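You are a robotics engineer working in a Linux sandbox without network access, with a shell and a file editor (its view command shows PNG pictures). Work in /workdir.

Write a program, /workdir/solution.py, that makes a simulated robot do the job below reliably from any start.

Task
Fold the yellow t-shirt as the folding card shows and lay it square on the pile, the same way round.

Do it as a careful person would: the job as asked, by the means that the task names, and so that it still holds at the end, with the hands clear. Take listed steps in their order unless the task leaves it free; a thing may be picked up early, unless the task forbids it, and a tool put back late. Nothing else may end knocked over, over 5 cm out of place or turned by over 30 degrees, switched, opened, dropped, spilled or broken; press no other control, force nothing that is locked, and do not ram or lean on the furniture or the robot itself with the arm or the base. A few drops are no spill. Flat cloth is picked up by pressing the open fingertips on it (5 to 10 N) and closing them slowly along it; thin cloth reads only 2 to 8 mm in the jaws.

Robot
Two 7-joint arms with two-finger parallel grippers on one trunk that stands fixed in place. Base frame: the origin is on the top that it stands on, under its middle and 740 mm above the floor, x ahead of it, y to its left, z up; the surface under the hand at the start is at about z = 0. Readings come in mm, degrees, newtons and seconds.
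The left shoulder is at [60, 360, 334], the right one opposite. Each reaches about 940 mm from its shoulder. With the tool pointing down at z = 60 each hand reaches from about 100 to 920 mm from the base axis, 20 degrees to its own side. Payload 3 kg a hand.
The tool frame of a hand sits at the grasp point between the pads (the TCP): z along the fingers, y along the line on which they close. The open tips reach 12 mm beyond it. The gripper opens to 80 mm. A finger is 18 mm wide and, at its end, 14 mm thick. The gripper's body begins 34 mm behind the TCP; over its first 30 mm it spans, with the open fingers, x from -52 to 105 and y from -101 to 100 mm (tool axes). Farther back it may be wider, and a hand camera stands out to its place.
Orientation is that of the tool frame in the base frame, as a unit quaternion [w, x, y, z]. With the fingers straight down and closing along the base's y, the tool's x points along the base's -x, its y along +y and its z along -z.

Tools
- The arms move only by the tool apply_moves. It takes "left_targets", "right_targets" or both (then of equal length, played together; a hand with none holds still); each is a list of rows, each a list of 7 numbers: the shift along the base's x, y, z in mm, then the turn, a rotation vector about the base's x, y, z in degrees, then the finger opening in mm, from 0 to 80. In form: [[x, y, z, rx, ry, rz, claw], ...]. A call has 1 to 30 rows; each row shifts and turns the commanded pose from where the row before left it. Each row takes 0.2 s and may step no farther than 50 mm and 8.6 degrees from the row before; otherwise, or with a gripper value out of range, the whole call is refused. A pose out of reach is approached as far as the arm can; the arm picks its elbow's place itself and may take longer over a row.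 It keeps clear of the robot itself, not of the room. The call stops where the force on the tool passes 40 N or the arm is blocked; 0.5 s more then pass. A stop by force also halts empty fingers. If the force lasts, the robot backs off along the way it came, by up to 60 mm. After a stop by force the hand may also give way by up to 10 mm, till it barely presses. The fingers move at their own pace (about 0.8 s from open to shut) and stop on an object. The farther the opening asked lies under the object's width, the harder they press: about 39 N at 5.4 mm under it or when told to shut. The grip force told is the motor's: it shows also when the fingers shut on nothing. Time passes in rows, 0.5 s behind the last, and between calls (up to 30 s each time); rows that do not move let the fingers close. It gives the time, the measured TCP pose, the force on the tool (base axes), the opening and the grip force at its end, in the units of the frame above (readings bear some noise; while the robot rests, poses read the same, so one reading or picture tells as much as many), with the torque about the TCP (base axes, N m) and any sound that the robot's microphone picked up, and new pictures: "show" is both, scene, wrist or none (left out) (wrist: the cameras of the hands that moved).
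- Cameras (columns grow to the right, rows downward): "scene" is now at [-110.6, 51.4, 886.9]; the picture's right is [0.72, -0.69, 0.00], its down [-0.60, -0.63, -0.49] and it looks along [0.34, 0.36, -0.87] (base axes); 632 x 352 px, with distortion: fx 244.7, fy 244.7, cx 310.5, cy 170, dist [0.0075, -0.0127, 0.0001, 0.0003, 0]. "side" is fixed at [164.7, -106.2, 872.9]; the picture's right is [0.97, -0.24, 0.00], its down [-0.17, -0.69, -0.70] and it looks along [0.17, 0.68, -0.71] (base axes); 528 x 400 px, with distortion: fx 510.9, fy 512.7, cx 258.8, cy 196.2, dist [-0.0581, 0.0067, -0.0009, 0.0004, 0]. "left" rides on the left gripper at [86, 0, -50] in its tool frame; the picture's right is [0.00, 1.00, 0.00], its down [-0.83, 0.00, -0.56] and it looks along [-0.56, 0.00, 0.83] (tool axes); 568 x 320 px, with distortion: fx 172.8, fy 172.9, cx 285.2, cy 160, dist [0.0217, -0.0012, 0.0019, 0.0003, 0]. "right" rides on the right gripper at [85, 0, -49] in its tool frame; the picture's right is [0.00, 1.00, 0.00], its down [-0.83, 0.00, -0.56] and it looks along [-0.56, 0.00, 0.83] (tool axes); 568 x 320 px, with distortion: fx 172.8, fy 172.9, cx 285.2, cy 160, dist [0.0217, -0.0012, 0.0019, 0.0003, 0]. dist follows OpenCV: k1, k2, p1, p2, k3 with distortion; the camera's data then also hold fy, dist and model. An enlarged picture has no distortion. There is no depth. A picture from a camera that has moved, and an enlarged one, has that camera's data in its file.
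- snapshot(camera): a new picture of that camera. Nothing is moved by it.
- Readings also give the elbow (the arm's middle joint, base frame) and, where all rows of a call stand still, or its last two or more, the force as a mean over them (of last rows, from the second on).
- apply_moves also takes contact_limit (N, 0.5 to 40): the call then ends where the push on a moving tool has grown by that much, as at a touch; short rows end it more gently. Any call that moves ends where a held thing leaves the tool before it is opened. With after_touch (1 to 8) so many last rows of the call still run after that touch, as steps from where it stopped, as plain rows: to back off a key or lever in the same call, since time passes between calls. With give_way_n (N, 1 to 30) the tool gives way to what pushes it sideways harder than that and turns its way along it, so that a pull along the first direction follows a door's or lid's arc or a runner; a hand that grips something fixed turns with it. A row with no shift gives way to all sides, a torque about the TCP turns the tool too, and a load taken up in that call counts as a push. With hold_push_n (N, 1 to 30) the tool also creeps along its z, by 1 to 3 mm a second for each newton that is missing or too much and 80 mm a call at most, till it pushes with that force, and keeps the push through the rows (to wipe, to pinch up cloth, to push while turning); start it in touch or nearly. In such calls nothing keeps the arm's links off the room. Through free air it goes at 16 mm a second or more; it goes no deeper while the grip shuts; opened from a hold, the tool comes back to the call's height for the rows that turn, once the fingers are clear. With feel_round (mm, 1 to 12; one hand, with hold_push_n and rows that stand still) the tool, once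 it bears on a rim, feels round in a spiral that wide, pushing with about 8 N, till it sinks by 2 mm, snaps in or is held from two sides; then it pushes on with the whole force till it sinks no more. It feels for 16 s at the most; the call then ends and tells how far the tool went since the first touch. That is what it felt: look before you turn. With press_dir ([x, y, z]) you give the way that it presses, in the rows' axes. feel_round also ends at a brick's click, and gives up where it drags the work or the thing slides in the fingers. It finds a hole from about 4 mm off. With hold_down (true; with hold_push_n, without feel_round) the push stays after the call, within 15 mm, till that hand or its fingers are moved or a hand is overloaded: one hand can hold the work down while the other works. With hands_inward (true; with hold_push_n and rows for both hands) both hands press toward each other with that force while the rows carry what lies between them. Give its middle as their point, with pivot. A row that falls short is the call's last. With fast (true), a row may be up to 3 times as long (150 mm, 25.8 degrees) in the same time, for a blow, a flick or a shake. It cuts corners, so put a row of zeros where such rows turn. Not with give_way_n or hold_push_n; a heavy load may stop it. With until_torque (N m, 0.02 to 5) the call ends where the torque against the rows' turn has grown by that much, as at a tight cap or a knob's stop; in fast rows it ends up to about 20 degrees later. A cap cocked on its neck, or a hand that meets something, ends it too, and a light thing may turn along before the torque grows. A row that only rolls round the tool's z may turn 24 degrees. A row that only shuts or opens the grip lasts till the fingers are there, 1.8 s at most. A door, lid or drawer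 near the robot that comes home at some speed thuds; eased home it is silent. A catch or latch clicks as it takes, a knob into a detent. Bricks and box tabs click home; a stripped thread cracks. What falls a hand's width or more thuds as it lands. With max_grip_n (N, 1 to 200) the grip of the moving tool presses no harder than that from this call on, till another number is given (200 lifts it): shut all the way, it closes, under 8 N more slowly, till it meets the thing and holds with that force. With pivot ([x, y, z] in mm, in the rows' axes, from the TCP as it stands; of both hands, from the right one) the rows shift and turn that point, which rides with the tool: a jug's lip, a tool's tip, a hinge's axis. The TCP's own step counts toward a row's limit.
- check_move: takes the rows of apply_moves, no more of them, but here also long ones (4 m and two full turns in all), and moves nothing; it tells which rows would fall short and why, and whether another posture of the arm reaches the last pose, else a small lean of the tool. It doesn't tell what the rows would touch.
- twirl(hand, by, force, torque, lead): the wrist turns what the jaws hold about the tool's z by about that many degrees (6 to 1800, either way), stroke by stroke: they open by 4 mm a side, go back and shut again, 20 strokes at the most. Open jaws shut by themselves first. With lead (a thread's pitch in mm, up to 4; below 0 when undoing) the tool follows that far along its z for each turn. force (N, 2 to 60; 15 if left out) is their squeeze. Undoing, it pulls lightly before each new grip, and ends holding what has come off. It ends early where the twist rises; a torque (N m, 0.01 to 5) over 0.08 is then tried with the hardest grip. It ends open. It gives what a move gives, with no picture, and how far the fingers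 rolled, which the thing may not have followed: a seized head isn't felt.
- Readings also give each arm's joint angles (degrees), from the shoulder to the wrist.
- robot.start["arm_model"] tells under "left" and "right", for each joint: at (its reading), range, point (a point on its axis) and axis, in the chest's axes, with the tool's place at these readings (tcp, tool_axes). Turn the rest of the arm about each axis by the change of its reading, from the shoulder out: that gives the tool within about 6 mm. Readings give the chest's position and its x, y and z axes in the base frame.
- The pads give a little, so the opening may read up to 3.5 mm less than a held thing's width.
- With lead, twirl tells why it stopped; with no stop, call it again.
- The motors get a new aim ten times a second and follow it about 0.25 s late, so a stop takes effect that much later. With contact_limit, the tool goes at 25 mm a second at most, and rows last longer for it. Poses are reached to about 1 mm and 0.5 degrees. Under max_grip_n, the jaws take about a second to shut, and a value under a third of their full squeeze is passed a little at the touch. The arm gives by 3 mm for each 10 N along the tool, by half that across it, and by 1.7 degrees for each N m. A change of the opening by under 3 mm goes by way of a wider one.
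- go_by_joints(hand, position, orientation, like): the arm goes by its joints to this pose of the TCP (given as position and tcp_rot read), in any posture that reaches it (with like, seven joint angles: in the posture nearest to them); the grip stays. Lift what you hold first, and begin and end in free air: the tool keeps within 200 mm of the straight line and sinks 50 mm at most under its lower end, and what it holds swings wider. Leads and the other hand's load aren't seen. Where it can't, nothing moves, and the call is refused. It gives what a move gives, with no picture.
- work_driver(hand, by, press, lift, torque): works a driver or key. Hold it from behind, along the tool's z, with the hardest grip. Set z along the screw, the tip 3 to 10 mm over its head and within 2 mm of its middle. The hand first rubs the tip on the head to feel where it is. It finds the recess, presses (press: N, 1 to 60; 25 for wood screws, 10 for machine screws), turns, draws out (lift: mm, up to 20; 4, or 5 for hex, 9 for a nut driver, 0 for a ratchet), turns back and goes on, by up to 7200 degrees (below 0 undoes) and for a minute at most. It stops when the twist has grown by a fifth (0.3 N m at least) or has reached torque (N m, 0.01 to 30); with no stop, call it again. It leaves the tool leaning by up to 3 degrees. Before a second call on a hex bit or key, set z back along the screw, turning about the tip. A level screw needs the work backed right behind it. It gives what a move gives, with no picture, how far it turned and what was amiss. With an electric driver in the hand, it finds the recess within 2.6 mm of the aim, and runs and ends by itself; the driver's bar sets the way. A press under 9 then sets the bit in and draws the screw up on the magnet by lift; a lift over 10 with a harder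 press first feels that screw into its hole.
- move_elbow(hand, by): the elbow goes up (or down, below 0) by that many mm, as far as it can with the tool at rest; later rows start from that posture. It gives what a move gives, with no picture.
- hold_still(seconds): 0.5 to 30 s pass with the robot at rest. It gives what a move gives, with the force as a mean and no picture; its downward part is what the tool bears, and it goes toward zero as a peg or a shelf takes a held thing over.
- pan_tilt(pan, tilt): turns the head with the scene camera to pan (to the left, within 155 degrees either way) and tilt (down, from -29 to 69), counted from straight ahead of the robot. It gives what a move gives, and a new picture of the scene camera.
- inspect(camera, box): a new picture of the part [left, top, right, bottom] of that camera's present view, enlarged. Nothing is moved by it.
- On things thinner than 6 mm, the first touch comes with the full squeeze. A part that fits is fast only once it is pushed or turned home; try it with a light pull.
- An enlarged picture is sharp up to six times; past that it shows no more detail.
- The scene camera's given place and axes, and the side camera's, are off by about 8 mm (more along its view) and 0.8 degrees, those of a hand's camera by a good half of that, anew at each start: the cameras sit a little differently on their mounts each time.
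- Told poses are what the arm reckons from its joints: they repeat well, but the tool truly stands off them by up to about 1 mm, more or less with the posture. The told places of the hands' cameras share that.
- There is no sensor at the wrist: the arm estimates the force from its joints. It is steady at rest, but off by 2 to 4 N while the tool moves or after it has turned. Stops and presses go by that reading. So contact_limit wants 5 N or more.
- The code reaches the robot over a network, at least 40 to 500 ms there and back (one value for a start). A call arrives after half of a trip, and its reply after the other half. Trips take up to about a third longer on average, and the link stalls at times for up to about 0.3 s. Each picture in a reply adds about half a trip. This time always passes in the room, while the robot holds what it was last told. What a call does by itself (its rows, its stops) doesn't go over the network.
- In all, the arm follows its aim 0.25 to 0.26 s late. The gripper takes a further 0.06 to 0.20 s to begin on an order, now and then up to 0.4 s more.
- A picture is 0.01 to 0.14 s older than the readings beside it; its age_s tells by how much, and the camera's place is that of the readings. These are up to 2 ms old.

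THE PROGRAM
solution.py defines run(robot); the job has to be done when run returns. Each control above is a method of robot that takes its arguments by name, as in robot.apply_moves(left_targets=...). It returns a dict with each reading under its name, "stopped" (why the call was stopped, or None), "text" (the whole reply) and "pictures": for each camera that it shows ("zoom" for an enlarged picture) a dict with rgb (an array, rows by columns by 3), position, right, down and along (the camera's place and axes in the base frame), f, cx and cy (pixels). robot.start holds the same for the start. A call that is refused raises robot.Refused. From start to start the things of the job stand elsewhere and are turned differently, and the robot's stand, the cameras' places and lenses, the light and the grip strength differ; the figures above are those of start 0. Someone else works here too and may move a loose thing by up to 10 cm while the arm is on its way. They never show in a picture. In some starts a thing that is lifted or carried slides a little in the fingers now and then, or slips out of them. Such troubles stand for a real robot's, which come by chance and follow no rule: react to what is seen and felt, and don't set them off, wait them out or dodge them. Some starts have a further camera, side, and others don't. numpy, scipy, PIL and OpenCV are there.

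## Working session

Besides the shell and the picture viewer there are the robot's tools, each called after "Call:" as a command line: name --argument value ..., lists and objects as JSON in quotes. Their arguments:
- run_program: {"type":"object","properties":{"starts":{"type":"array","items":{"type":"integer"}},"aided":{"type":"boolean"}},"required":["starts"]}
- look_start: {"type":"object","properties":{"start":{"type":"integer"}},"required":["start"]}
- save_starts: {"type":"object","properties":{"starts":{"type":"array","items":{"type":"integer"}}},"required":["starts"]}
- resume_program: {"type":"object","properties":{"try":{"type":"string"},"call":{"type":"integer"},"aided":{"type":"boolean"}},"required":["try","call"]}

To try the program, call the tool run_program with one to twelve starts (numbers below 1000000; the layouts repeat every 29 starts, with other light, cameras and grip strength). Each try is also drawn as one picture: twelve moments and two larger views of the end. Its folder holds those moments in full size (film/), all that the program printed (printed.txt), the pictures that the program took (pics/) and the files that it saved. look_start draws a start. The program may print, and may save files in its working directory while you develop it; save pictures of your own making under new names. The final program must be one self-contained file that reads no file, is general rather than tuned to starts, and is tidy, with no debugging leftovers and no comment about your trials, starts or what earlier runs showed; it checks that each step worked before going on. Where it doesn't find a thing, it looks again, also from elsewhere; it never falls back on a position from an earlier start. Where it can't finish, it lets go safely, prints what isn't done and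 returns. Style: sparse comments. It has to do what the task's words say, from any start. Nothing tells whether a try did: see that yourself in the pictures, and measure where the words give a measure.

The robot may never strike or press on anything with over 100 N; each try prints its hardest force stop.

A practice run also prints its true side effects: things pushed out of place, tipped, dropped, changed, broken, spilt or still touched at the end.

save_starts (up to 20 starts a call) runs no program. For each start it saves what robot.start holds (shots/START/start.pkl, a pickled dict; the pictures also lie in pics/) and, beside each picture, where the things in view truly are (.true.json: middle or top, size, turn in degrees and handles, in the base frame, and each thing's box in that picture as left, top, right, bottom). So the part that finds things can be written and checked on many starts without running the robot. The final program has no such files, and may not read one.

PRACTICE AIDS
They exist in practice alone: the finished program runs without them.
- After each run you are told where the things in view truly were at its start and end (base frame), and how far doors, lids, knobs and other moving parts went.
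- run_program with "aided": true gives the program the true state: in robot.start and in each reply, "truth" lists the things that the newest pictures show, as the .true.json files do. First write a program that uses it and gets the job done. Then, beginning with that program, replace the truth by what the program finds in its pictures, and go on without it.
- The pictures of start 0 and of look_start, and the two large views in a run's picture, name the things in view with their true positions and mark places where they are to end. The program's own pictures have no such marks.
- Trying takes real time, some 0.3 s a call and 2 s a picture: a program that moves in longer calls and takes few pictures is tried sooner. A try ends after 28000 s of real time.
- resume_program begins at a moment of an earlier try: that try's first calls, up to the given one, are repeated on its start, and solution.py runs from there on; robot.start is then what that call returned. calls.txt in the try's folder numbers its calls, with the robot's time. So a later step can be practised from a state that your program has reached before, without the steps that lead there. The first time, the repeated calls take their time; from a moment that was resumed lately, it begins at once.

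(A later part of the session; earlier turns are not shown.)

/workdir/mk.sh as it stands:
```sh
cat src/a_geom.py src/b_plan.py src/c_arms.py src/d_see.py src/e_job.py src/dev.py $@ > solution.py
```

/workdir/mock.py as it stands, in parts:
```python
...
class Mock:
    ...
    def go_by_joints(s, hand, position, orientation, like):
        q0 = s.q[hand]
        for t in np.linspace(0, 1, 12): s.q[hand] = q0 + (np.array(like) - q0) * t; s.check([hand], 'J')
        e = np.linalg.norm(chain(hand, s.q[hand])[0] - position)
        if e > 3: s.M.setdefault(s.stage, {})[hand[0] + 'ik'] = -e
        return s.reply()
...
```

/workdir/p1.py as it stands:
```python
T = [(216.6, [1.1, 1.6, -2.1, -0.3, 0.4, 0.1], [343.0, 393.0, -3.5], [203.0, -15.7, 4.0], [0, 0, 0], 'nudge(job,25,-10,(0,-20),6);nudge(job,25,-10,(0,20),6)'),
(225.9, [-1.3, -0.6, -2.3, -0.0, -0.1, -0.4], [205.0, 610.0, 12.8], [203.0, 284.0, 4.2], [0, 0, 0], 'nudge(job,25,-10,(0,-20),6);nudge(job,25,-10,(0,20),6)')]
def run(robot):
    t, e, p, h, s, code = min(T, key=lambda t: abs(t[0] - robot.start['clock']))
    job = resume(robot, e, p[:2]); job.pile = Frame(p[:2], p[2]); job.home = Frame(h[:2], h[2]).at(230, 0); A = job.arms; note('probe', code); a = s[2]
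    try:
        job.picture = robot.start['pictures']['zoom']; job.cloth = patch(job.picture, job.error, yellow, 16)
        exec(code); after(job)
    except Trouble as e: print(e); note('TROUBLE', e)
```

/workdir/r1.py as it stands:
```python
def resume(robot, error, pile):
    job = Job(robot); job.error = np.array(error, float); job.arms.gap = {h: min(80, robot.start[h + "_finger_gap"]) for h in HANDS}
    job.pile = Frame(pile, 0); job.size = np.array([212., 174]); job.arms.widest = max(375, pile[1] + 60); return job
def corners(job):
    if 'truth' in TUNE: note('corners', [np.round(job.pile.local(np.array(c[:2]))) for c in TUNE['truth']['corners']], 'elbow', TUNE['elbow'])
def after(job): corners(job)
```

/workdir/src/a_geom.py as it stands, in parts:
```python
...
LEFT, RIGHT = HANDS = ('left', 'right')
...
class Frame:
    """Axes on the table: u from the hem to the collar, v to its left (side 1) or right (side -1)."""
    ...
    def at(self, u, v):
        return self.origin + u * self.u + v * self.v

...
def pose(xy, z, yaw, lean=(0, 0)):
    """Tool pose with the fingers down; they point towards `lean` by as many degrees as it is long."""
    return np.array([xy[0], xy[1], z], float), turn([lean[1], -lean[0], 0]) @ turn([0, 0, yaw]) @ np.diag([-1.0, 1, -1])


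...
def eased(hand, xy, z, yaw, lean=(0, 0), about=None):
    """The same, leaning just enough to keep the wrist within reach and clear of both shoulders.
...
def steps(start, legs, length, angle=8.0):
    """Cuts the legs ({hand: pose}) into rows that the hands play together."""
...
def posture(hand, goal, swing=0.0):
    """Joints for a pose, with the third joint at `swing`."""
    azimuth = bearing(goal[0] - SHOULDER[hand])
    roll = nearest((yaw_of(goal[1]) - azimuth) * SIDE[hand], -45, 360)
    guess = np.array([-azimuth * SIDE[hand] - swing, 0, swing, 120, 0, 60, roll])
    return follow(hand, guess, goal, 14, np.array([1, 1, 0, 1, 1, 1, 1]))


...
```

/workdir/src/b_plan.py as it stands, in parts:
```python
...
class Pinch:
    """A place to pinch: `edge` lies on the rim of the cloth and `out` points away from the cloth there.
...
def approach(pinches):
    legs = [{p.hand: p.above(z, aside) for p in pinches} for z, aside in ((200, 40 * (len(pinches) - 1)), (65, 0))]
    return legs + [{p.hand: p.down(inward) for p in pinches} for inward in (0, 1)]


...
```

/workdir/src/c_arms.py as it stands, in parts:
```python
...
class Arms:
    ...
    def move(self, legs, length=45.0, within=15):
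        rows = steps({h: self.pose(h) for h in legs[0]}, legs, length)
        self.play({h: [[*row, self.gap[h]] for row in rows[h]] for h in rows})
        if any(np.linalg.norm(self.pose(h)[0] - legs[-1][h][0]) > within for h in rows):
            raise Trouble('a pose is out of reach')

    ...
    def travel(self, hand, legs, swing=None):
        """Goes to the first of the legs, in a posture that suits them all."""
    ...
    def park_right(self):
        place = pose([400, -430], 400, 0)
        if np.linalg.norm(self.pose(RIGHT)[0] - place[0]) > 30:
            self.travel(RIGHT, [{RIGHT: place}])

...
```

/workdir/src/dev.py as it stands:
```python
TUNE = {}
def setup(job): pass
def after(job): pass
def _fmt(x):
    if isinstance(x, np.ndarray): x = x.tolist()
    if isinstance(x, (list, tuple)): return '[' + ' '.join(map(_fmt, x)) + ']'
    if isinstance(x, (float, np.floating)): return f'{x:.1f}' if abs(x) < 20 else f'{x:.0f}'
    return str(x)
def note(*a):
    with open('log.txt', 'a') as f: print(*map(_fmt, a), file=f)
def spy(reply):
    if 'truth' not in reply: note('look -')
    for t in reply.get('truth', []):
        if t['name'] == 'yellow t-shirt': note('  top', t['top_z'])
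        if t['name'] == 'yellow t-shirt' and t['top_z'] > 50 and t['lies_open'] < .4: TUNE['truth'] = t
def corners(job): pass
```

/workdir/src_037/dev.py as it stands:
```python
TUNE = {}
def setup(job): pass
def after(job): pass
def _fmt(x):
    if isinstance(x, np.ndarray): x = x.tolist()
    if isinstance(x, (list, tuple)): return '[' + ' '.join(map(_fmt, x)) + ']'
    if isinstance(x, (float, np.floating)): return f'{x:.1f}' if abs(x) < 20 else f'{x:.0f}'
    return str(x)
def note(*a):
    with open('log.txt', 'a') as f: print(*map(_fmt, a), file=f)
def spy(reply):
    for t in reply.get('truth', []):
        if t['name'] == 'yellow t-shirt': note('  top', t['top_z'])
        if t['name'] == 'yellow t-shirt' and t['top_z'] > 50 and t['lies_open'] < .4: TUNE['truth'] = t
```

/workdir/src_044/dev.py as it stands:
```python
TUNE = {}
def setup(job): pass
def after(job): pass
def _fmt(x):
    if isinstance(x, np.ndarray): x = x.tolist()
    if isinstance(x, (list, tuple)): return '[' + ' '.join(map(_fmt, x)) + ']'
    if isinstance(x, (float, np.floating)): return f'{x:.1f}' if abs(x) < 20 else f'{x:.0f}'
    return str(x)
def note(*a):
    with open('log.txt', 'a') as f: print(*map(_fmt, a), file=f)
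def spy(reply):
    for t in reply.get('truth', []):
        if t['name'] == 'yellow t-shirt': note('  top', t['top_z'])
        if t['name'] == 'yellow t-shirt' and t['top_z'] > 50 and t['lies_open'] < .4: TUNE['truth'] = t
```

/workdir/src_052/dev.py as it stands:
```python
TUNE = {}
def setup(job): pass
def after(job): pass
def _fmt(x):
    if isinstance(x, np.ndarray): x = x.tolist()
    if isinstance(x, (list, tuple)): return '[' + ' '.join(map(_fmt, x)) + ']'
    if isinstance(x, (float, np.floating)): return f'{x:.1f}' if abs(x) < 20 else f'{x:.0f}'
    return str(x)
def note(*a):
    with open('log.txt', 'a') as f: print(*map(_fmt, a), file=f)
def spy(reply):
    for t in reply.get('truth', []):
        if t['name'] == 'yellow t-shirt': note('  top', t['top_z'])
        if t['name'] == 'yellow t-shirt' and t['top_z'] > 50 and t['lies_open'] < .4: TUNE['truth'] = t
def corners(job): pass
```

View /workdir/pics/s.png

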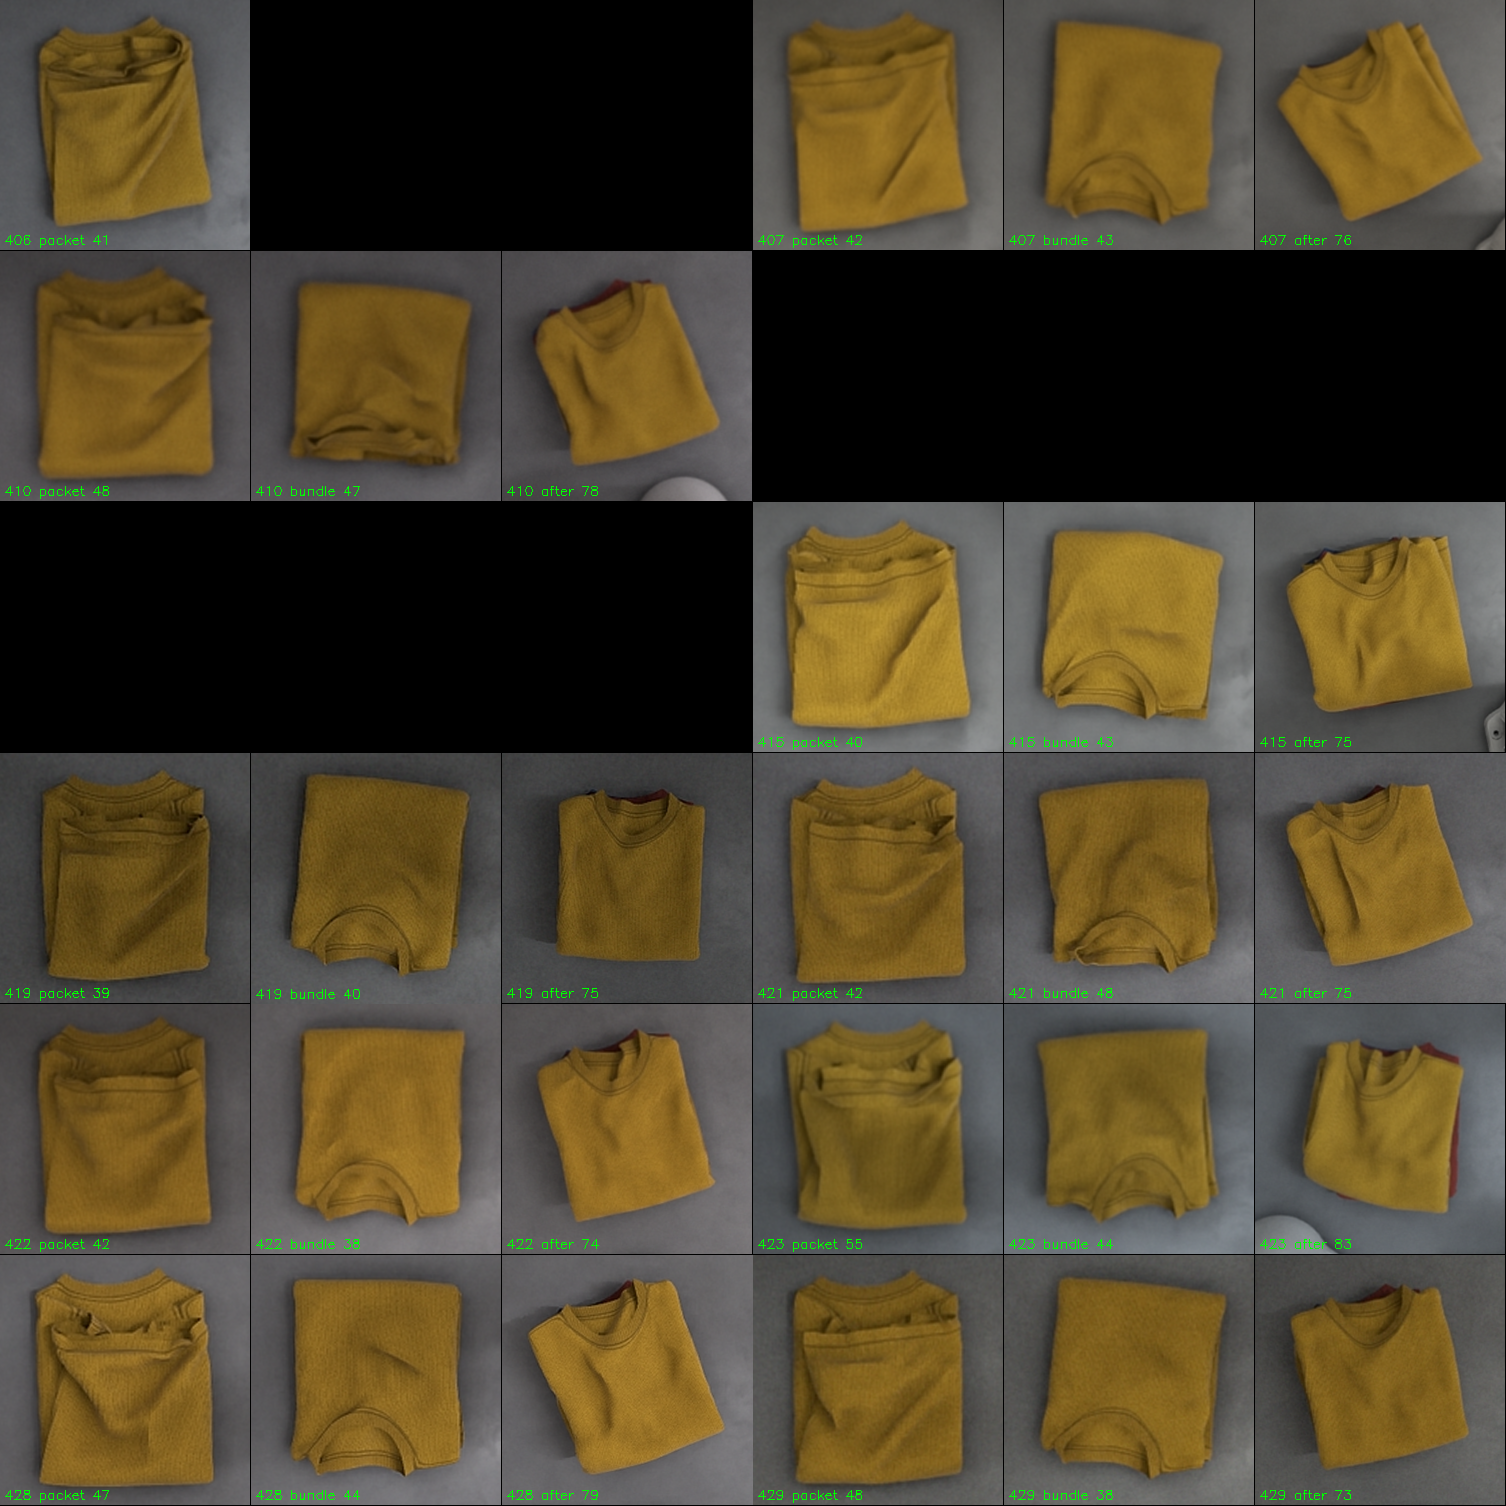

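```bash
cd /workdir; grep '!!' runs/058_start406*/log.txt; tail -8 runs/058_start406*/calls.txt | cut -c1-400; echo; tail -9 runs/058_start413*/calls.txt | cut -c1-600; echo; tail -9 runs/058_start414*/calls.txt | cut -c1-700; cat runs/058_start414*/log.txt; cat mock.py
```

```text
!! [right hand out of reach, approached as far as the arm can: row 1 (row 1: the arm would meet the robot's body; short by 7.0 mm and 2.0 degrees)] [[244 446 48] [-118 30 69 165 -35 47 -99]] [[237 302 48] [58 45 16.7 103 9.0 23 -28]]
81 179.8 s apply_moves
82 182.0 s apply_moves
83 187.8 s apply_moves
84 189.2 s apply_moves
85 190.7 s apply_moves
86 192.7 s apply_moves
87 193.8 s apply_moves
88 195.6 s apply_moves

37 89.2 s go_by_joints
38 92.0 s go_by_joints
39 92.2 s inspect
40 95.7 s go_by_joints
41 97.4 s apply_moves
42 99.6 s apply_moves
43 101.3 s apply_moves
44 102.4 s apply_moves
45 104.3 s apply_moves

24 60.4 s apply_moves
25 62.8 s go_by_joints
26 63.3 s inspect
27 65.8 s go_by_joints
28 67.7 s apply_moves
29 70.7 s go_by_joints
30 73.4 s apply_moves
31 74.8 s apply_moves
32 76.1 s apply_moves
  top 8.0
  top 8.0
  top 8.0
mount [-4.6 -2.3 0.1 -0.1 -0.0 -0.3] [0.8 6.0] [0.3 0.7]
  top 8.0
pile [418 393] 12.4 [213 175]
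spread [203 -16.2] 3.9 441 247 165 384 161354
 shut [4.1 3.6]
  top 38
half [231 116] -0.4 443 [269 270 265] 312 339 collar 103
!! refused right [249 -179 200] [-11.0 -39 -0.5 145 -0.3 74 -11.3]
!! refused right [249 -179 200] [27 -58 0.8 158 0.7 80 26]
TROUBLE the right arm finds no way
import pickle
exec(open('off.py').read())
for f in 'b_plan c_arms d_see e_job dev'.split(): exec(open(f'src/{f}.py').read())
note = lambda *a: None
mount_error = lambda p: np.zeros(6)
_patch = patch
def patch(p, *a): return _patch(p, *a) if p else J[0].truth
J = []
def poly(f, P):
    P = np.array([f.at(*p) for p in P]); m = np.zeros((600, 1100), np.uint8)
    cv2.fillPoly(m, [np.round(np.stack([P[:, 1] + 600, P[:, 0]], 1) / 1.5).astype(np.int32)], 1); i, j = np.nonzero(m)
    return Patch(np.stack([i * 1.5, j * 1.5 - 600], 1), 1.5)
HALF = [(0, 166), (266, 166), (258, 204), (346, 252), (411, 140), (440, 66), (452, 55), (435, 0)]
FOLD = [(-110, -91), (-110, 91), (85, 91), (110, 55), (95, 0), (110, -55), (85, -91)]
class Mock:
    class Refused(Exception): pass
    def __init__(s, n):
        s.W = layout(n); s.start = pickle.load(open(f'shots/{n}/start.pkl', 'rb')); s.q = {h: np.array(s.start[h + '_joint angles']) for h in HANDS}
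        s.M = {}; s.stage = 'survey'; s.lean = {}
    def check(s, hands, kind):
        Sp = {h: spheres(h, s.q[h]) for h in HANDS}; M = {'arms': (dist(*Sp.values()) - 22, 0)}
        for h in hands:
            M.update(single(s.W, h, [s.q[h]], 0))
        for k, (v, _) in M.items():
            if v < s.M.setdefault(s.stage, {}).get(k + kind, 1e9): s.M[s.stage][k + kind] = v
    def reply(s):
        r = dict(stopped=None, text='', left_elbow=[0,0,0], left_contact_force=[0,0,0], right_contact_force=[0,0,0])
        for h in HANDS:
            p, R, _, _ = chain(h, s.q[h]); r.update({h + '_position': p.tolist(), h + '_tcp_rot': np.roll(Rotation.from_matrix(R).as_quat(), 1), h + '_finger_gap': 4., h + '_joint angles': s.q[h]})
        return r
    def apply_moves(s, **k):
        T = {h: k[h + '_targets'] for h in HANDS if h + '_targets' in k}; G = {h: chain(h, s.q[h])[:2] for h in T}
        for i in range(len(next(iter(T.values())))):
            for h in T:
                r = np.array(T[h][i]); assert np.linalg.norm(r[:3]) <= 50 and np.linalg.norm(r[3:6]) <= 8.6 and 0 <= r[6] <= 80, r
                G[h] = G[h][0] + r[:3], turn(r[3:6]) @ G[h][1]; s.q[h] = follow(h, s.q[h], G[h], 3)
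                e = np.linalg.norm(chain(h, s.q[h])[0] - G[h][0])
                if e > 4: s.M.setdefault(s.stage, {})[h[0] + 'reach'] = -e
                if G[h][0][2] < 25: s.lean[s.stage + h[0]] = max(s.lean.get(s.stage + h[0], 0), round(np.degrees(np.arccos(min(1, -G[h][1][2, 2])))))
            s.check(T, '')
        return s.reply()
    def go_by_joints(s, hand, position, orientation, like):
        q0 = s.q[hand]
        for t in np.linspace(0, 1, 12): s.q[hand] = q0 + (np.array(like) - q0) * t; s.check([hand], 'J')
        e = np.linalg.norm(chain(hand, s.q[hand])[0] - position)
        if e > 3: s.M.setdefault(s.stage, {})[hand[0] + 'ik'] = -e
        return s.reply()
    def inspect(s, **k): return dict(pictures=dict(zoom=None))
Arms.press = lambda s, p: None
BACK = [0]; _hl = hem_legs; expect = lambda *a: None
def hem_legs(p, g, b, k): BACK[0] = b; return _hl(p, g, b, k)
STRIP = [(-217, -92), (-217, 92), (195, 92), (217, 55), (205, 0), (217, -55), (195, -92)]
class Dry(Job):
    def smooth(s, *a): s.robot.stage = 'smooth'; super().smooth(*a)
    def find(s, colour, z, area, guess):
        s.picture = s.arms.look(guess); W = s.robot.W
        return poly(W['pile'], FOLD) if colour is red else s.truth
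    def survey(s):
        J[:] = [s]
        s.truth = poly(s.robot.W['shirt'], HALF + [(u, -v) for u, v in HALF[::-1]]); super().survey()
    def flip(s):
        s.robot.stage = 'flip'; s.f = f = flipping_lane(spread_frame(s.cloth)); s.f = f = f.moved(0, -105, 1 * f.side)
        s.truth = poly(f, [(0, 0), (0, 268), (266, 259), (258, 296), (335, 339), (411, 232), (452, 147), (435, 92), (452, 37), (430, 0)]); super().flip()
    def fold_side(s):
        s.robot.stage = 'side'; s.shape = STRIP; s.f = s.f.moved(217, 92)
        s.truth = poly(s.f, s.shape); super().fold_side()
    def slide(s, b, *f, **o):
        st = s.robot.stage; s.robot.stage += 'S'; s.f = b.moved(0, 0, 6 * (st == 'hem' and s.frame.angle > 45)); s.truth = poly(s.f, s.shape); r = super().slide(b, *f, **o); s.robot.stage = st
        P = s.truth.points[::20]; m = room(s.robot.W, np.c_[P, np.zeros((len(P), 2))])
        for k, v in m.items(): s.robot.M[st + 'S']['cloth' + k] = v
        return r
    def take(s, pinches, legs, *a):
        super().take(pinches, legs, *a)
        if s.robot.stage == 'hem': s.f = s.f.moved(108 - BACK[0], 0); s.shape = FOLD; s.truth = poly(s.f, FOLD)
        if s.robot.stage == 'turn': s.shape = FOLD; s.truth = poly(s.f.moved(-100, 0, 180), FOLD)
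        if s.robot.stage == 'stack': s.truth = poly(s.robot.W['pile'], FOLD); s.alpha = bearing(pulling_way(s.pile)) - s.pile.angle
    def fold_hem(s): s.robot.stage = 'hem'; super().fold_hem()
    def turn_over(s): s.robot.stage = 'turn'; super().turn_over()
    def stack(s): s.robot.stage = 'stack'; super().stack()
if __name__ == '__main__':
    for n in map(int, sys.argv[1:]):
        r = Mock(n); j = Dry(r); j.survey(); j.flip(); j.fold_side(); j.fold_hem(); j.turn_over(); j.stack()
        print(n, r.W['o'], 'a', round(j.alpha), 'back', round(BACK[0]), {k: v for k, v in r.lean.items() if v > 5}, ' | '.join(st + ' ' + ' '.join(f'{k}={v:.0f}' for k, v in M.items() if v < 14) for st, M in r.M.items() if min(M.values()) < 14))
```

```bash
cd /workdir; for r in 052 053 054 055 056 057 058; do for d in $(ls -d runs/${r}_start* 2>/dev/null | sort -V); do a=$(grep '^after' $d/log.txt); [ -n "$a" ] && echo "$r ${d#*start} $(grep '^pile' $d/log.txt | tail -1 | cut -d' ' -f2-4) | $(grep '^ready' $d/log.txt | tail -1 | sed 's/\[\[.*\]\]//') | $a $(grep -c 'angle -= 8' $d/solution.py) $(grep -o 'goal + 14 \* pile.v[^,]*' $d/solution.py)"; done; done | sed 's/ready//; s/after//; s/pile\.//g'; cat rb.py
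```

```text
052 3 [270 224] -5.1 |  [3.6 -1.9] 2.1 [216 181]  alpha 95 |  [-13.2 8.1] -2.2 [216 183] [[-123 94] [-84 102]] 0 goal + 14 * v - 2 * u
052 8 [419 392] 12.6 |  [6.1 -1.3] 1.2 [216 189]  alpha 100 |  [2.8 -3.7] -1.2 [214 191] [[-106 110] [-100 92]] 0 goal + 14 * v - 2 * u
052 12 [341 419] -11.9 |  [4.2 1.7] 0.2 [211 188]  alpha 134 |  [6.4 -1.1] 4.8 [212 186] [[-101 116] [-101 97]] 0 goal + 14 * v - 2 * u
052 15 [383 389] 21 |  [0.4 3.5] -1.0 [204 180]  alpha 95 |  [-1.1 -12.4] -3.7 [213 207] [[-107 104] [-127 97]] 0 goal + 14 * v - 2 * u
052 18 [255 565] 1.4 |  [1.9 0.6] 2.1 [214 189]  alpha 131 |  [6.9 2.5] 6.4 [214 199] [[-105 119] [-101 108]] 0 goal + 14 * v - 2 * u
052 21 [257 603] -29 |  [7.4 -0.4] -4.6 [236 182]  alpha 140 |  [5.0 -5.2] -3.4 [255 189] [[-119 128] [-105 91]] 0 goal + 14 * v - 2 * u
052 25 [296 487] -25 |  [1.0 2.0] 0.2 [211 193]  alpha 140 |  [7.2 -1.2] 1.5 [212 190] [[-99 113] [-97 96]] 0 goal + 14 * v - 2 * u
052 26 [281 240] -10.0 |  [-1.1 -0.3] 1.4 [217 188]  alpha 100 |  [-10.0 2.5] -2.7 [214 190] [[-119 97] [-92 106]] 0 goal + 14 * v - 2 * u
052 27 [259 513] -4.2 |  [-0.9 4.2] 0.5 [222 183]  alpha 136 |  [-2.6 -3.2] -1.0 [218 195] [[-112 106] [-102 95]] 0 goal + 14 * v - 2 * u
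055 378 [246 595] 27 |  [1.4 -1.8] 1.3 [219 189]  alpha 105 |  [8.8 3.6] 3.6 [218 201] [[-99 120] [-98 109]] 1 goal + 14 * v + (4 + 14 * way @ u) * u
055 384 [272 840] 35 |  [-4.1 6.8] 3.4 [211 201]  alpha 97 |  [14.9 -43] -34 [223 247] [[-83 110] [-199 112]] 1 goal + 14 * v + (4 + 14 * way @ u) * u
055 386 [205 610] 12.8 |  [-5.1 -1.5] 3.0 [219 187]  alpha 119 |  [5.7 0.5] 3.5 [211 200] [[-103 114] [-102 104]] 1 goal + 14 * v + (4 + 14 * way @ u) * u
055 387 [332 373] -9.0 |  [-1.6 1.4] 1.7 [220 185]  alpha 133 |  [-4.1 -3.6] 0.3 [213 185] [[-111 103] [-99 95]] 1 goal + 14 * v + (4 + 14 * way @ u) * u
055 388 [343 393] -3.5 |  [-5.3 -0.4] 1.2 [220 190]  alpha 126 |  [2.1 0.5] 0.1 [219 203] [[-107 111] [-102 104]] 1 goal + 14 * v + (4 + 14 * way @ u) * u
055 390 [348 373] 2.2 |  [3.5 -2.2] 4.1 [220 185]  alpha 119 |  [-2.6 -7.1] -8.7 [237 213] [[-109 113] [-140 100]] 1 goal + 14 * v + (4 + 14 * way @ u) * u
057 388  |  |  [2.3 -3.8] -1.8 [220 199] [[-108 111] [-107 97]]
 [1.3 -2.4] -1.3 [220 202] [[-109 110] [-106 100]] 1 goal + 14 * v + (4 + 14 * way @ u) * u
058 407 [246 594] 27 |  [-0.1 -0.1] 2.3 [211 182]  alpha 105 |  [1.0 -5.6] 1.4 [208 194] [[-102 105] [-105 98]] 1 goal + 14 * v + (4 + 14 * way @ u) * u
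058 410 [289 453] 27 |  [1.3 -1.8] 2.1 [198 191]  alpha 103 |  [-9.8 0.5] -5.7 [210 183] [[-120 99] [-95 102]] 1 goal + 14 * v + (4 + 14 * way @ u) * u
058 415 [207 611] 12.3 |  [2.0 2.0] -1.4 [202 190]  alpha 120 |  [0.9 -4.2] 0.7 [203 202] [[-100 103] [-108 101]] 1 goal + 14 * v + (4 + 14 * way @ u) * u
058 419 [347 370] 2.7 |  [0.8 -6.0] -0.8 [215 186]  alpha 119 |  [-8.7 1.3] -4.5 [214 184] [[-117 100] [-97 98]] 1 goal + 14 * v + (4 + 14 * way @ u) * u
058 421 [385 389] 21 |  [3.1 -2.9] -1.7 [212 189]  alpha 95 |  [-1.9 -1.0] -3.4 [211 190] [[-109 106] [-101 96]] 1 goal + 14 * v + (4 + 14 * way @ u) * u
058 422 [337 372] 18.6 |  [-1.2 -4.4] -1.9 [214 183]  alpha 104 |  [-7.8 7.0] -3.6 [216 184] [[-118 102] [-89 104]] 1 goal + 14 * v + (4 + 14 * way @ u) * u
058 423 [268 190] 0.0 |  [2.7 -2.3] -2.3 [209 187]  alpha 90 |  [-4.0 17.0] -7.7 [206 190] [[-114 104] [-85 118]] 1 goal + 14 * v + (4 + 14 * way @ u) * u
058 428 [337 397] 24 |  [0.7 0.0] -1.6 [210 185]  alpha 99 |  [-5.8 4.5] -3.1 [214 185] [[-114 102] [-94 99]] 1 goal + 14 * v + (4 + 14 * way @ u) * u
058 429 [343 415] 19.0 |  [2.4 -0.7] -0.5 [210 192]  alpha 103 |  [-6.1 -1.2] -6.3 [210 195] [[-114 104] [-104 102]] 1 goal + 14 * v + (4 + 14 * way @ u) * u
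# usage: rb.py extra.py 'RUNDIR stage code' ...  -> builds a batch of resume probes, told apart by the left hand's place
import sys,re,os,json,glob
T=[]
for a in sys.argv[2:]:
    d,st,code=a.split(' ',2); L=open(f'runs/{d}/log.txt').read(); k=-1; at={}
    for l in L.split('\n')[:-1]:
        w=l.split()[0]
        if w in('top','look'): k+=1
        elif '055' in d: k+={'mount':3}.get(w,w in 'pile half strip slid packet nearer bundle ready placed after'.split()); at[w]=k
        else: at[w]=k
    C=[l.split() for l in open(f'runs/{d}/calls.txt') if 'inspect' in l]; c=C[at[st]]
    g=lambda n,m: [float(x) for x in re.sub(r'[\[\]]','',re.findall(n+r' (.*)',L)[-1]).split()[:m]]
    T.append(f"({c[1]}, {g('mount',6)}, {g('pile',3)}, {g('spread',3)}, {g(st,3) if st not in ('ready','slid','placed','after') else [0,0,0]}, {code!r})"); print(d,'call',c[0],c[1])
open('p1.py','w').write('T = ['+',\n'.join(T)+''']
def run(robot):
    t, e, p, h, s, code = min(T, key=lambda t: abs(t[0] - robot.start['clock']))
    job = resume(robot, e, p[:2]); job.pile = Frame(p[:2], p[2]); job.home = Frame(h[:2], h[2]).at(230, 0); A = job.arms; note('probe', code); a = s[2]
    try:
        job.picture = robot.start['pictures']['zoom']; job.cloth = patch(job.picture, job.error, yellow, 16)
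        exec(code); after(job)
    except Trouble as e: print(e); note('TROUBLE', e)
''')
os.system(f'sh mk.sh r1.py {sys.argv[1]} p1.py')grep: runs/055_start382/log.txt: No such file or directory
grep: runs/055_start385/log.txt: No such file or directory
grep: runs/055_start392/log.txt: No such file or directory
grep: runs/055_start398/log.txt: No such file or directory
```

```bash
cd /workdir; grep -n -A12 'def leading_pinch' runs/052_start3/solution.py; grep -n -A8 'def drawing_legs' runs/052_start3/solution.py; grep -n 'leading_pinch' runs/052_start3/solution.py; cat ed.py; cat off.py | head -80
```

```text
301:def leading_pinch(bundle, size, angle):
302-    """Pinch through all layers at the rim that leads, `angle` from the collar's direction."""
303-    angle -= TUNE.get('delta', 8)
304-    way = heading(bundle.angle + angle)
305-    corner = np.clip((angle - 112) / 25, 0, 1)
306-    out = heading(bundle.angle + 90 + corner * (angle - 90))
307-    depth = 48 + 2 * corner
308-    spot = bundle.origin + way * (rim_along(bundle, size, way) - depth / (way @ out))
309-    return Pinch(LEFT, spot + depth * out, out, bundle.angle, depth, spare=8, height=22, lean=9, push=12)
310-
311-
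312-def drawing_legs(bundle, pile, size, pinch, way):
313-    """Draws the bundle over the edge of the pile, with its leading part lifted."""
312:def drawing_legs(bundle, pile, size, pinch, way):
313-    """Draws the bundle over the edge of the pile, with its leading part lifted."""
314-    goal = pile.at(*bundle.local(pinch.spot))
315-    goal, yaw = goal + 14 * pile.v - 2 * pile.u, pinch.yaw + nearest(pile.angle - bundle.angle, 0, 360)
316-    rim = pile.origin - way * rim_along(pile, size, way)
317-    stations = [(pinch.spot + 10 * way, 70), (rim + 10 * way, 130), (goal - 115 * way, 145), (goal - 40 * way, 110), (goal, 72)]
318-    return [{LEFT: eased(LEFT, xy, z, yaw if i else pinch.yaw)} for i, (xy, z) in enumerate(stations)]
319-
320-
301:def leading_pinch(bundle, size, angle):
747:        pinch = leading_pinch(bundle, size, bearing(way) - pile.angle)
def sub(f,a,b):
    f=f if '.' in f else 'src/'+[x for x in ('a_geom','b_plan','c_arms','d_see','e_job','dev') if x.startswith(f)][0]+'.py'
    s=open(f).read(); assert a in s,(f,a); open(f,'w').write(s.replace(a,b,1))
def cut(f,a,b,new):
    f=f if '.' in f else 'src/'+[x for x in ('a_geom','b_plan','c_arms','d_see','e_job','dev') if x.startswith(f)][0]+'.py'
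    s=open(f).read(); i=s.index(a); j=s.index(b,i+1) if b else len(s); open(f,'w').write(s[:i]+new+s[j:])
import sys, json, glob
exec(open('src/a_geom.py').read())
np.set_printoptions(precision=0, suppress=True, linewidth=200)
def spheres(h, q):
    p, R, P, A = chain(h, q); L = []
    seg = lambda a, b, r, n: [L.append([*(a + (b - a) * t), r]) for t in np.linspace(0, 1, n)]
    seg(P[0], P[2] - unit(P[2] - P[0]) * 80, 68, 4); seg(P[3], P[3], 72, 1)
    k = P[4] - A[4] * np.sign(A[4] @ (P[4] - P[3])) * 270
    seg(k, P[4], 62, 5); z = R[:, 2]
    seg(P[6] - 120 * z, P[6] - 30 * z, 52, 3)
    seg(p - 64 * z - 72 * R[:, 1], p - 64 * z + 72 * R[:, 1], 30, 5); seg(p - 62 * z + 78 * R[:, 0], p - 62 * z + 30 * R[:, 0], 27, 2)
    return np.array(L)
BASES = {h: np.array([[*SHOULDER[h][:2], z, r] for z, r in ((0, 85), (50, 80), (100, 76), (150, 72), (200, 70), (250, 80), (300, 90))]) for h in HANDS}
POLE = np.array([[-45, 0, 0, 160], [-45, 0, 100, 130], [-45, 0, 200, 90]] + [[-100, 0, z, 45] for z in range(250, 900, 50)])
def dist(A, B): return (np.linalg.norm(A[:, None, :3] - B[None, :, :3], axis=2) - A[:, None, 3] - B[None, :, 3]).min()
def tent(Sp, c, yaw, L, W, Hh):
    f = Frame(c, yaw); u, v = f.local(Sp[:, :2]); n = unit(np.array([Hh, W / 2]))
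    a = np.abs(u) - L / 2; b = np.maximum((np.abs(v) - W / 2) * n[0] + Sp[:, 2] * n[1], Sp[:, 2] - Hh)
    return (np.where((a > 0) & (b > 0), np.hypot(a, b), np.maximum(a, b)) - Sp[:, 3]).min()
def cuboid(Sp, c, yaw, L, W, Hh):
    u, v = Frame(c, yaw).local(Sp[:, :2]); d = np.stack([np.abs(u) - L / 2, np.abs(v) - W / 2, Sp[:, 2] - Hh], 1)
    return (np.linalg.norm(np.maximum(d, 0), axis=1) + np.minimum(d.max(1), 0) - Sp[:, 3]).min()
def layout(s):
    th = {}
    for f in glob.glob(f'shots/{s}/pics/*.true.json'):
        for t in json.load(open(f))['things']: th[t['name']] = t
    k = np.array(th['yellow t-shirt']['own_corners'])[:, :2]; fan = np.array(th['exhaust fan']['centre'][:2]); o = fan + [-350, 410]
    W = dict(o=o, shirt=Frame((k[0] + k[1]) / 2, bearing(k[0] - k[1]) - 90))
    c = th.get('folding card'); W['card'] = (c['centre'][:2], c['yaw']) if c else (o + [650, 420], -90)
    p = th.get('folded red t-shirt'); W['pile'] = Frame(p['centre'][:2], p['yaw'] + 90) if p else Frame(*{0: ((272, 780), 0), 7: ((262, 836), 0), 5: ((328, 364), 0), 24: ((315, 370), 0), 17: ((275, 230), 0), 26: ((275, 245), 0)}[s])
    return W
def room(W, Sp):
    o = W['o']
    return dict(fan=cuboid(Sp, o + [350, -410], 0, 210, 210, 85), leaf=tent(Sp, o + [689, -500], 90, 420, 193, 265), card=tent(Sp, *W['card'], 320, 163, 213),
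                pile=cuboid(Sp, W['pile'].origin, W['pile'].angle, 229, 189, 42), front=o[0] + 790 - (Sp[:, 0] + Sp[:, 3]).max(), wall=o[1] + 595 - (Sp[:, 1] + Sp[:, 3]).max())
def trace0(h, legs, swing, q=None):
    now = legs[0][h]
    if q is None: q = posture(h, now, swing)
    Q = [q]; err = 0
    for r in steps(legs[0], legs[1:], 45, 15)[h]:
        now = now[0] + r[:3], turn(r[3:]) @ now[1]; q = follow(h, q, now); Q.append(q)
        err = max(err, np.linalg.norm(chain(h, q)[0] - now[0]))
    return np.array(Q), err
def single(W, h, Q, err):
    M = {}; o = LEFT if h == RIGHT else RIGHT
    for i, q in enumerate(Q):
        Sp = spheres(h, q); m = room(W, Sp)
        m.update(pole=dist(Sp[2:], POLE) - 18, own=min(dist(Sp[13:], BASES[h]) - 15, dist(Sp[9:13], BASES[h]) + 20), base=dist(Sp, BASES[o]) - 22, joint=12 * min((q - LOWEST).min(), (HIGHEST - q).min()))
        for k, v in m.items():
            if v < M.get(h[0] + k, (1e9,))[0]: M[h[0] + k] = (v, i)
    if err > 6: M[h[0] + 'reach'] = (-err, 0)
    return M
def judge(W, legs, swings=(0,), other=None):
    T = {h: [] for h in legs[0]}
    for h in T:
        for s in swings:
            Q, err = trace0(h, legs, s); M = single(W, h, Q, err)
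            T[h].append((s, [spheres(h, q) for q in Q], M))
    best = None
    if len(T) == 1:
        h, = T; return max(((min(v[0] for v in M.values()), s, M) for s, _, M in T[h]), key=lambda t: min(t[0], 40) - abs(t[1]) * .05)
    for sl, Sl, Ml in T[LEFT]:
        for sr, Sr, Mr in T[RIGHT]:
            d = [dist(a, b) for a, b in zip(Sl, Sr)]; M = {**Ml, **Mr, 'arms': (min(d) - 22, int(np.argmin(d)))}
            sc = sum(min(v[0] - 40, 0) ** 2 for v in M.values()) + abs(sl) + abs(sr)
            if best is None or sc < best[0]: best = sc, min(v[0] for v in M.values()), (sl, sr), M
    return best[1:]
def show(r, lim=35):
    return f"{r[0]:.0f} {r[1]} " + ' '.join(f'{k}={v[0]:.0f}@{v[1]}' for k, v in sorted(r[2].items(), key=lambda t: t[1][0]) if v[0] < lim)
def maxlean(legs): return {h[0]: int(max(np.degrees(np.arccos(min(1, -l[h][1][2, 2]))) for l in legs)) for h in legs[0]}
```

```bash
cd /workdir; cat > x3.py <<'E'
def run(robot):
    A = Arms(robot); print(robot.start['left_position'], robot.start['left_joint angles'], robot.start['left_elbow'])
    for xy, z in (((249, -179), 200), ((249, -199), 200), ((269, -179), 200), ((249, -179), 250)):
        goal = eased(RIGHT, np.array(xy, float), z, -.4); print(xy, z, goal[1][:, 2])
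        rows = steps({RIGHT: A.pose(RIGHT)}, [{RIGHT: goal}], 45)[RIGHT]
        print(robot.check_move(right_targets=[[*map(float, r), 80] for r in rows])['text'][:400])
    goal = eased(RIGHT, np.array([249., -179]), 200, -.4)
    for sw in (None, -60, -30, 0, 30, 60):
        try:
            k = {} if sw is None else dict(like=posture(RIGHT, goal, sw).tolist())
            r = robot.go_by_joints(hand=RIGHT, position=goal[0].tolist(), orientation=np.roll(Rotation.from_matrix(goal[1]).as_quat(), 1).tolist(), **k)
            print(sw, 'ok', r['right_joint angles']); A.now = r; A.park_right()
        except robot.Refused as e: print(sw, e)
E
sh mk.sh x3.py
```

```text
(no output)
```

Call:
resume_program --try "058_start414" --call 28

```text
start 414: the program ran to its end; ended at 74 s after 11 calls; force stops 0; side effects: none; picture: runs/059_start414/film.png
truly, at the start (base frame, mm): yellow t-shirt middle [436.0, 0.0, 2.0], its own corners (two of the hem, then the upper outer ends) [[193.0, 150.0, 2.0], [217.0, -182.0, 2.0], [568.0, -243.0, 3.0], [533.0, 260.0, 3.0]], the middle of its top edge [639.0, 15.0, 2.0], 100% lying open; folded red t-shirt middle [422.0, 392.0, 31.0], turned -78.0 degrees; small wire guard middle [350.0, -410.0, 77.0], turned -90.0 degrees; spinner nut middle [350.0, -410.0, 61.0], turned -90.0 degrees; black thumb nut middle [264.0, -324.0, 70.0], turned -90.0 degrees; folding card middle [684.0, 407.0, 107.0], turned -92.0 degrees; folded blue t-shirt middle [432.0, 404.0, 10.0], turned -81.0 degrees; cracked propeller middle [350.0, -410.0, 40.0], turned -70.0 degrees; exhaust fan middle [350.0, -410.0, 37.0], turned -90.0 degrees; black thumb nut middle [436.0, -496.0, 70.0], turned -90.0 degrees; leaflet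 middle [689.0, -500.0, 133.0], turned -90.0 degrees
truly, at the end (base frame, mm): yellow t-shirt middle [461.0, -12.0, 5.0], its own corners (two of the hem, then the upper outer ends) [[232.0, -143.0, 2.0], [234.0, 44.0, 8.0], [581.0, 2.0, 15.0], [549.0, -205.0, 1.0]], the middle of its top edge [658.0, 14.0, 2.0], 79% lying open; small wire guard middle [350.0, -410.0, 77.0], turned -90.0 degrees; black thumb nut middle [436.0, -496.0, 70.0], turned -90.0 degrees; black thumb nut middle [264.0, -324.0, 70.0], turned -90.0 degrees; cracked propeller middle [350.0, -410.0, 40.0], turned -70.0 degrees; exhaust fan middle [350.0, -410.0, 37.0], turned -90.0 degrees; leaflet middle [689.0, -500.0, 133.0], turned -90.0 degrees
[540.9, -168.4, 199.7] [46.3, 38.4, 2.4, 81.6, -3.6, 62.4, 49.7] [238.0, 169.0, 530.0]
(249, -179) 200 [-0.28537644 -0.11854024 -0.95105652]
right hand would fall short: row 8 (row 8: the arm would meet the other arm; short by 30.0 mm and 2.0 degrees; no clear posture reaches the last pose from here; it does with the tool turned by [14.0, 0.0, -4.0] degrees about the base axes)
(249, -199) 200 [-0.34851896 -0.13734859 -0.92718385]
right hand would fall short: row 8 (row 8: the arm would meet the other arm; short by 43.0 mm and 3.0 degrees; no clear posture reaches the last pose from here; it does with the tool turned by [14.0, 0.0, -5.0] degrees about the base axes)
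(269, -179) 200 [-0.22486123 -0.08923918 -0.97029573]
right hand would fall short: row 8 (row 8: the arm would meet the other arm; short by 32.0 mm and 1.0 degrees; no clear posture reaches the last pose from here; it does with the tool turned by [15.0, 0.0, -3.0] degrees about the base axes)
(249, -179) 250 [-0.19200594 -0.07975581 -0.9781476 ]
every row is in reach
None it found no way there; nothing moved
-60 it found no way there; nothing moved
-30 it found no way there; nothing moved
0 it found no way there; nothing moved
30 it found no way there; nothing moved
60 it found no way there; nothing moved
```

```bash
cd /workdir; grep -h '^half' runs/05[2358]_start*/log.txt | sort -k3 -n | awk '{print}' | head -70; (echo 8 2 3 4 | xargs -n1 -P2 python mock.py)
```

```text
half [249 -228] 5.3 444 [256 255 253] 328 340 collar 91
half [247 -217] 4.2 442 [258 256 246] 329 330 collar 94
half [248 -215] 3.9 447 [259 257 247] 334 331 collar 87
half [230 105] 1.6 447 [262 262 259] 336 341 collar 93
half [230 108] 2.4 439 [250 252 249] 325 327 collar 85
half [232 108] 1.5 440 [254 256 247] 319 340 collar 93
half [232 110] 1.3 443 [263 262 247] 323 338 collar 93
half [229 112] 1.5 444 [260 257 241] 318 333 collar 88
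half [232 112] 0.6 451 [263 259 257] 328 335 collar 89
half [233 112] 1.6 440 [264 267 255] 323 343 collar 102
half [230 113] 0.9 445 [259 259 253] 325 336 collar 92
half [232 113] 1.6 446 [259 259 242] 320 336 collar 88
half [231 116] -0.4 443 [269 270 265] 312 339 collar 103
half [234 120] -0.0 447 [249 252 254] 326 344 collar 88
half [234 122] 0.9 441 [267 267 261] 318 342 collar 100
half [235 128] -1.3 447 [256 255 255] 330 341 collar 89
half [248 201] -0.3 448 [255 255 254] 321 333 collar 90
half [250 202] -0.7 448 [258 257 256] 335 341 collar 90
half [262 209] 86 447 [257 258 259] 325 346 collar 97
half [259 210] 85 446 [254 255 256] 313 337 collar 93
half [254 215] 85 445 [257 258 258] 325 342 collar 93
half [293 238] 86 441 [261 262 251] 327 336 collar 92
half [294 240] 87 443 [254 254 253] 309 325 collar 88
half [291 243] 86 443 [264 265 256] 317 339 collar 88
half [258 264] -0.0 444 [252 254 255] 319 337 collar 89
half [246 282] 1.8 443 [269 263 246] 323 334 collar 92
half [245 357] 1.8 443 [260 259 245] 323 336 collar 90
half [248 359] 0.7 448 [249 250 251] 325 341 collar 86
half [248 359] 1.5 442 [256 256 249] 319 322 collar 85
half [250 363] -0.7 444 [256 255 255] 329 341 collar 90
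half [247 368] -0.9 445 [259 258 256] 332 342 collar 92
half [246 370] -0.7 447 [259 258 257] 331 342 collar 91
8 [0. 0.] a 100 back 0 {'stackl': 9} 
2 [0. 0.] a 140 back 0 {'stackl': 9} stack lwall=-9
4 [  0. 100.] a 103 back 0 {'stackl': 9} side lleaf=1 | hem arms=6
3 [   0. -100.] a 96 back 0 {'stackl': 9} flip lwallJ=-0 lpole=-7 rcard=3 | side lwallJ=13 lpile=11 rcard=13 | hem arms=9 lfront=7 rfront=7 | turn lfront=9
```

```bash
cd /workdir; cat > x3.py <<'E'
def run(robot):
    A = Arms(robot); f = Frame([231, 116], -.4, -1); n = np.array([.747, .665, 0])
    P = [Pinch(RIGHT, f.at(18, 269), f.v, f.angle, 32, lean=0, push=5), Pinch(LEFT, f.at(312, 339), f.v, f.angle, 36)]
    legs = approach(P)
    def margin(i):
        out = []
        for k in (-60, -45, -30, -15, 0, 15, 30, 45, 60):
            goal = legs[i][RIGHT][0] + k * n, legs[i][RIGHT][1]
            rows = steps({RIGHT: A.pose(RIGHT)}, [{RIGHT: (goal[0] + [60, -120, 80], goal[1])}, {RIGHT: goal}], 45)[RIGHT]
            t = robot.check_move(right_targets=[[*map(float, r), 80] for r in rows])['text']
            out.append('.' if 'every' in t else 'A' if 'other arm' in t else 'B' if 'body' in t else 'x')
        print(i, ''.join(out), np.round(A.now['left_joint angles']), A.now['left_elbow'], np.round(legs[i][RIGHT][1][:, 2], 2))
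    for sw in (0, 30, -30):
        A.travel(LEFT, legs, sw)
        margin(0)
        for i in (1, 2):
            A.move([{LEFT: (legs[i][LEFT][0] + [0, 0, 15 * (i == 2)], legs[i][LEFT][1])}]); margin(i)
        A.move([{LEFT: legs[0][LEFT]}])
E
sh mk.sh x3.py
```

```text
(no output)
```

Call:
resume_program --try "058_start414" --call 28

```text
start 414: the program ran to its end; ended at 146 s after 100 calls; force stops 0; side effects: none; picture: runs/060_start414/film.png
truly, at the start (base frame, mm): yellow t-shirt middle [436.0, 0.0, 2.0], its own corners (two of the hem, then the upper outer ends) [[193.0, 150.0, 2.0], [217.0, -182.0, 2.0], [568.0, -243.0, 3.0], [533.0, 260.0, 3.0]], the middle of its top edge [639.0, 15.0, 2.0], 100% lying open; folded red t-shirt middle [422.0, 392.0, 31.0], turned -78.0 degrees; small wire guard middle [350.0, -410.0, 77.0], turned -90.0 degrees; spinner nut middle [350.0, -410.0, 61.0], turned -90.0 degrees; black thumb nut middle [264.0, -324.0, 70.0], turned -90.0 degrees; folding card middle [684.0, 407.0, 107.0], turned -92.0 degrees; folded blue t-shirt middle [432.0, 404.0, 10.0], turned -81.0 degrees; cracked propeller middle [350.0, -410.0, 40.0], turned -70.0 degrees; exhaust fan middle [350.0, -410.0, 37.0], turned -90.0 degrees; black thumb nut middle [436.0, -496.0, 70.0], turned -90.0 degrees; leaflet middle [689.0, -500.0, 133.0], turned -90.0 degrees
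truly, at the end (base frame, mm): yellow t-shirt middle [461.0, -12.0, 5.0], its own corners (two of the hem, then the upper outer ends) [[232.0, -143.0, 2.0], [234.0, 44.0, 8.0], [581.0, 2.0, 15.0], [549.0, -205.0, 1.0]], the middle of its top edge [658.0, 14.0, 2.0], 79% lying open; small wire guard middle [350.0, -410.0, 77.0], turned -90.0 degrees; black thumb nut middle [436.0, -496.0, 70.0], turned -90.0 degrees; black thumb nut middle [264.0, -324.0, 70.0], turned -90.0 degrees; cracked propeller middle [350.0, -410.0, 40.0], turned -70.0 degrees; exhaust fan middle [350.0, -410.0, 37.0], turned -90.0 degrees; leaflet middle [689.0, -500.0, 133.0], turned -90.0 degrees
0 ....AAAAA [48. 39.  0. 81. -2. 62. 49.] [235.0, 166.0, 529.9] [-0.29 -0.12 -0.95]
1 ...AAAAAA [50. 56.  1. 70. -3. 55. 52.] [259.1, 124.0, 439.9] [-0.22 -0.1  -0.97]
2 BBBB..AAA [50. 60.  0. 69. -3. 53. 51.] [261.9, 117.8, 420.0] [ 0.  0. -1.]
0 .....AAAA [ 31.  41.  23.  81. -19.  64.  58.] [269.1, 197.1, 524.0] [-0.29 -0.12 -0.95]
1 .....AAAA [ 37.  58.  19.  70. -22.  57.  60.] [289.9, 151.0, 433.8] [-0.22 -0.1  -0.97]
2 BBBB...AA [ 38.  62.  18.  68. -22.  55.  60.] [292.1, 144.2, 412.8] [ 0.  0. -1.]
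0 ...AAAAAA [ 66.  41. -24.  81.  15.  63.  40.] [197.9, 133.2, 524.1] [-0.29 -0.12 -0.95]
1 ABAAAAAAA [ 63.  58. -19.  70.  17.  57.  42.] [223.9, 96.0, 434.0] [-0.22 -0.1  -0.97]
2 BBBAAAAAA [ 62.  62. -18.  68.  17.  54.  42.] [229.0, 92.1, 413.0] [ 0.  0. -1.]
```

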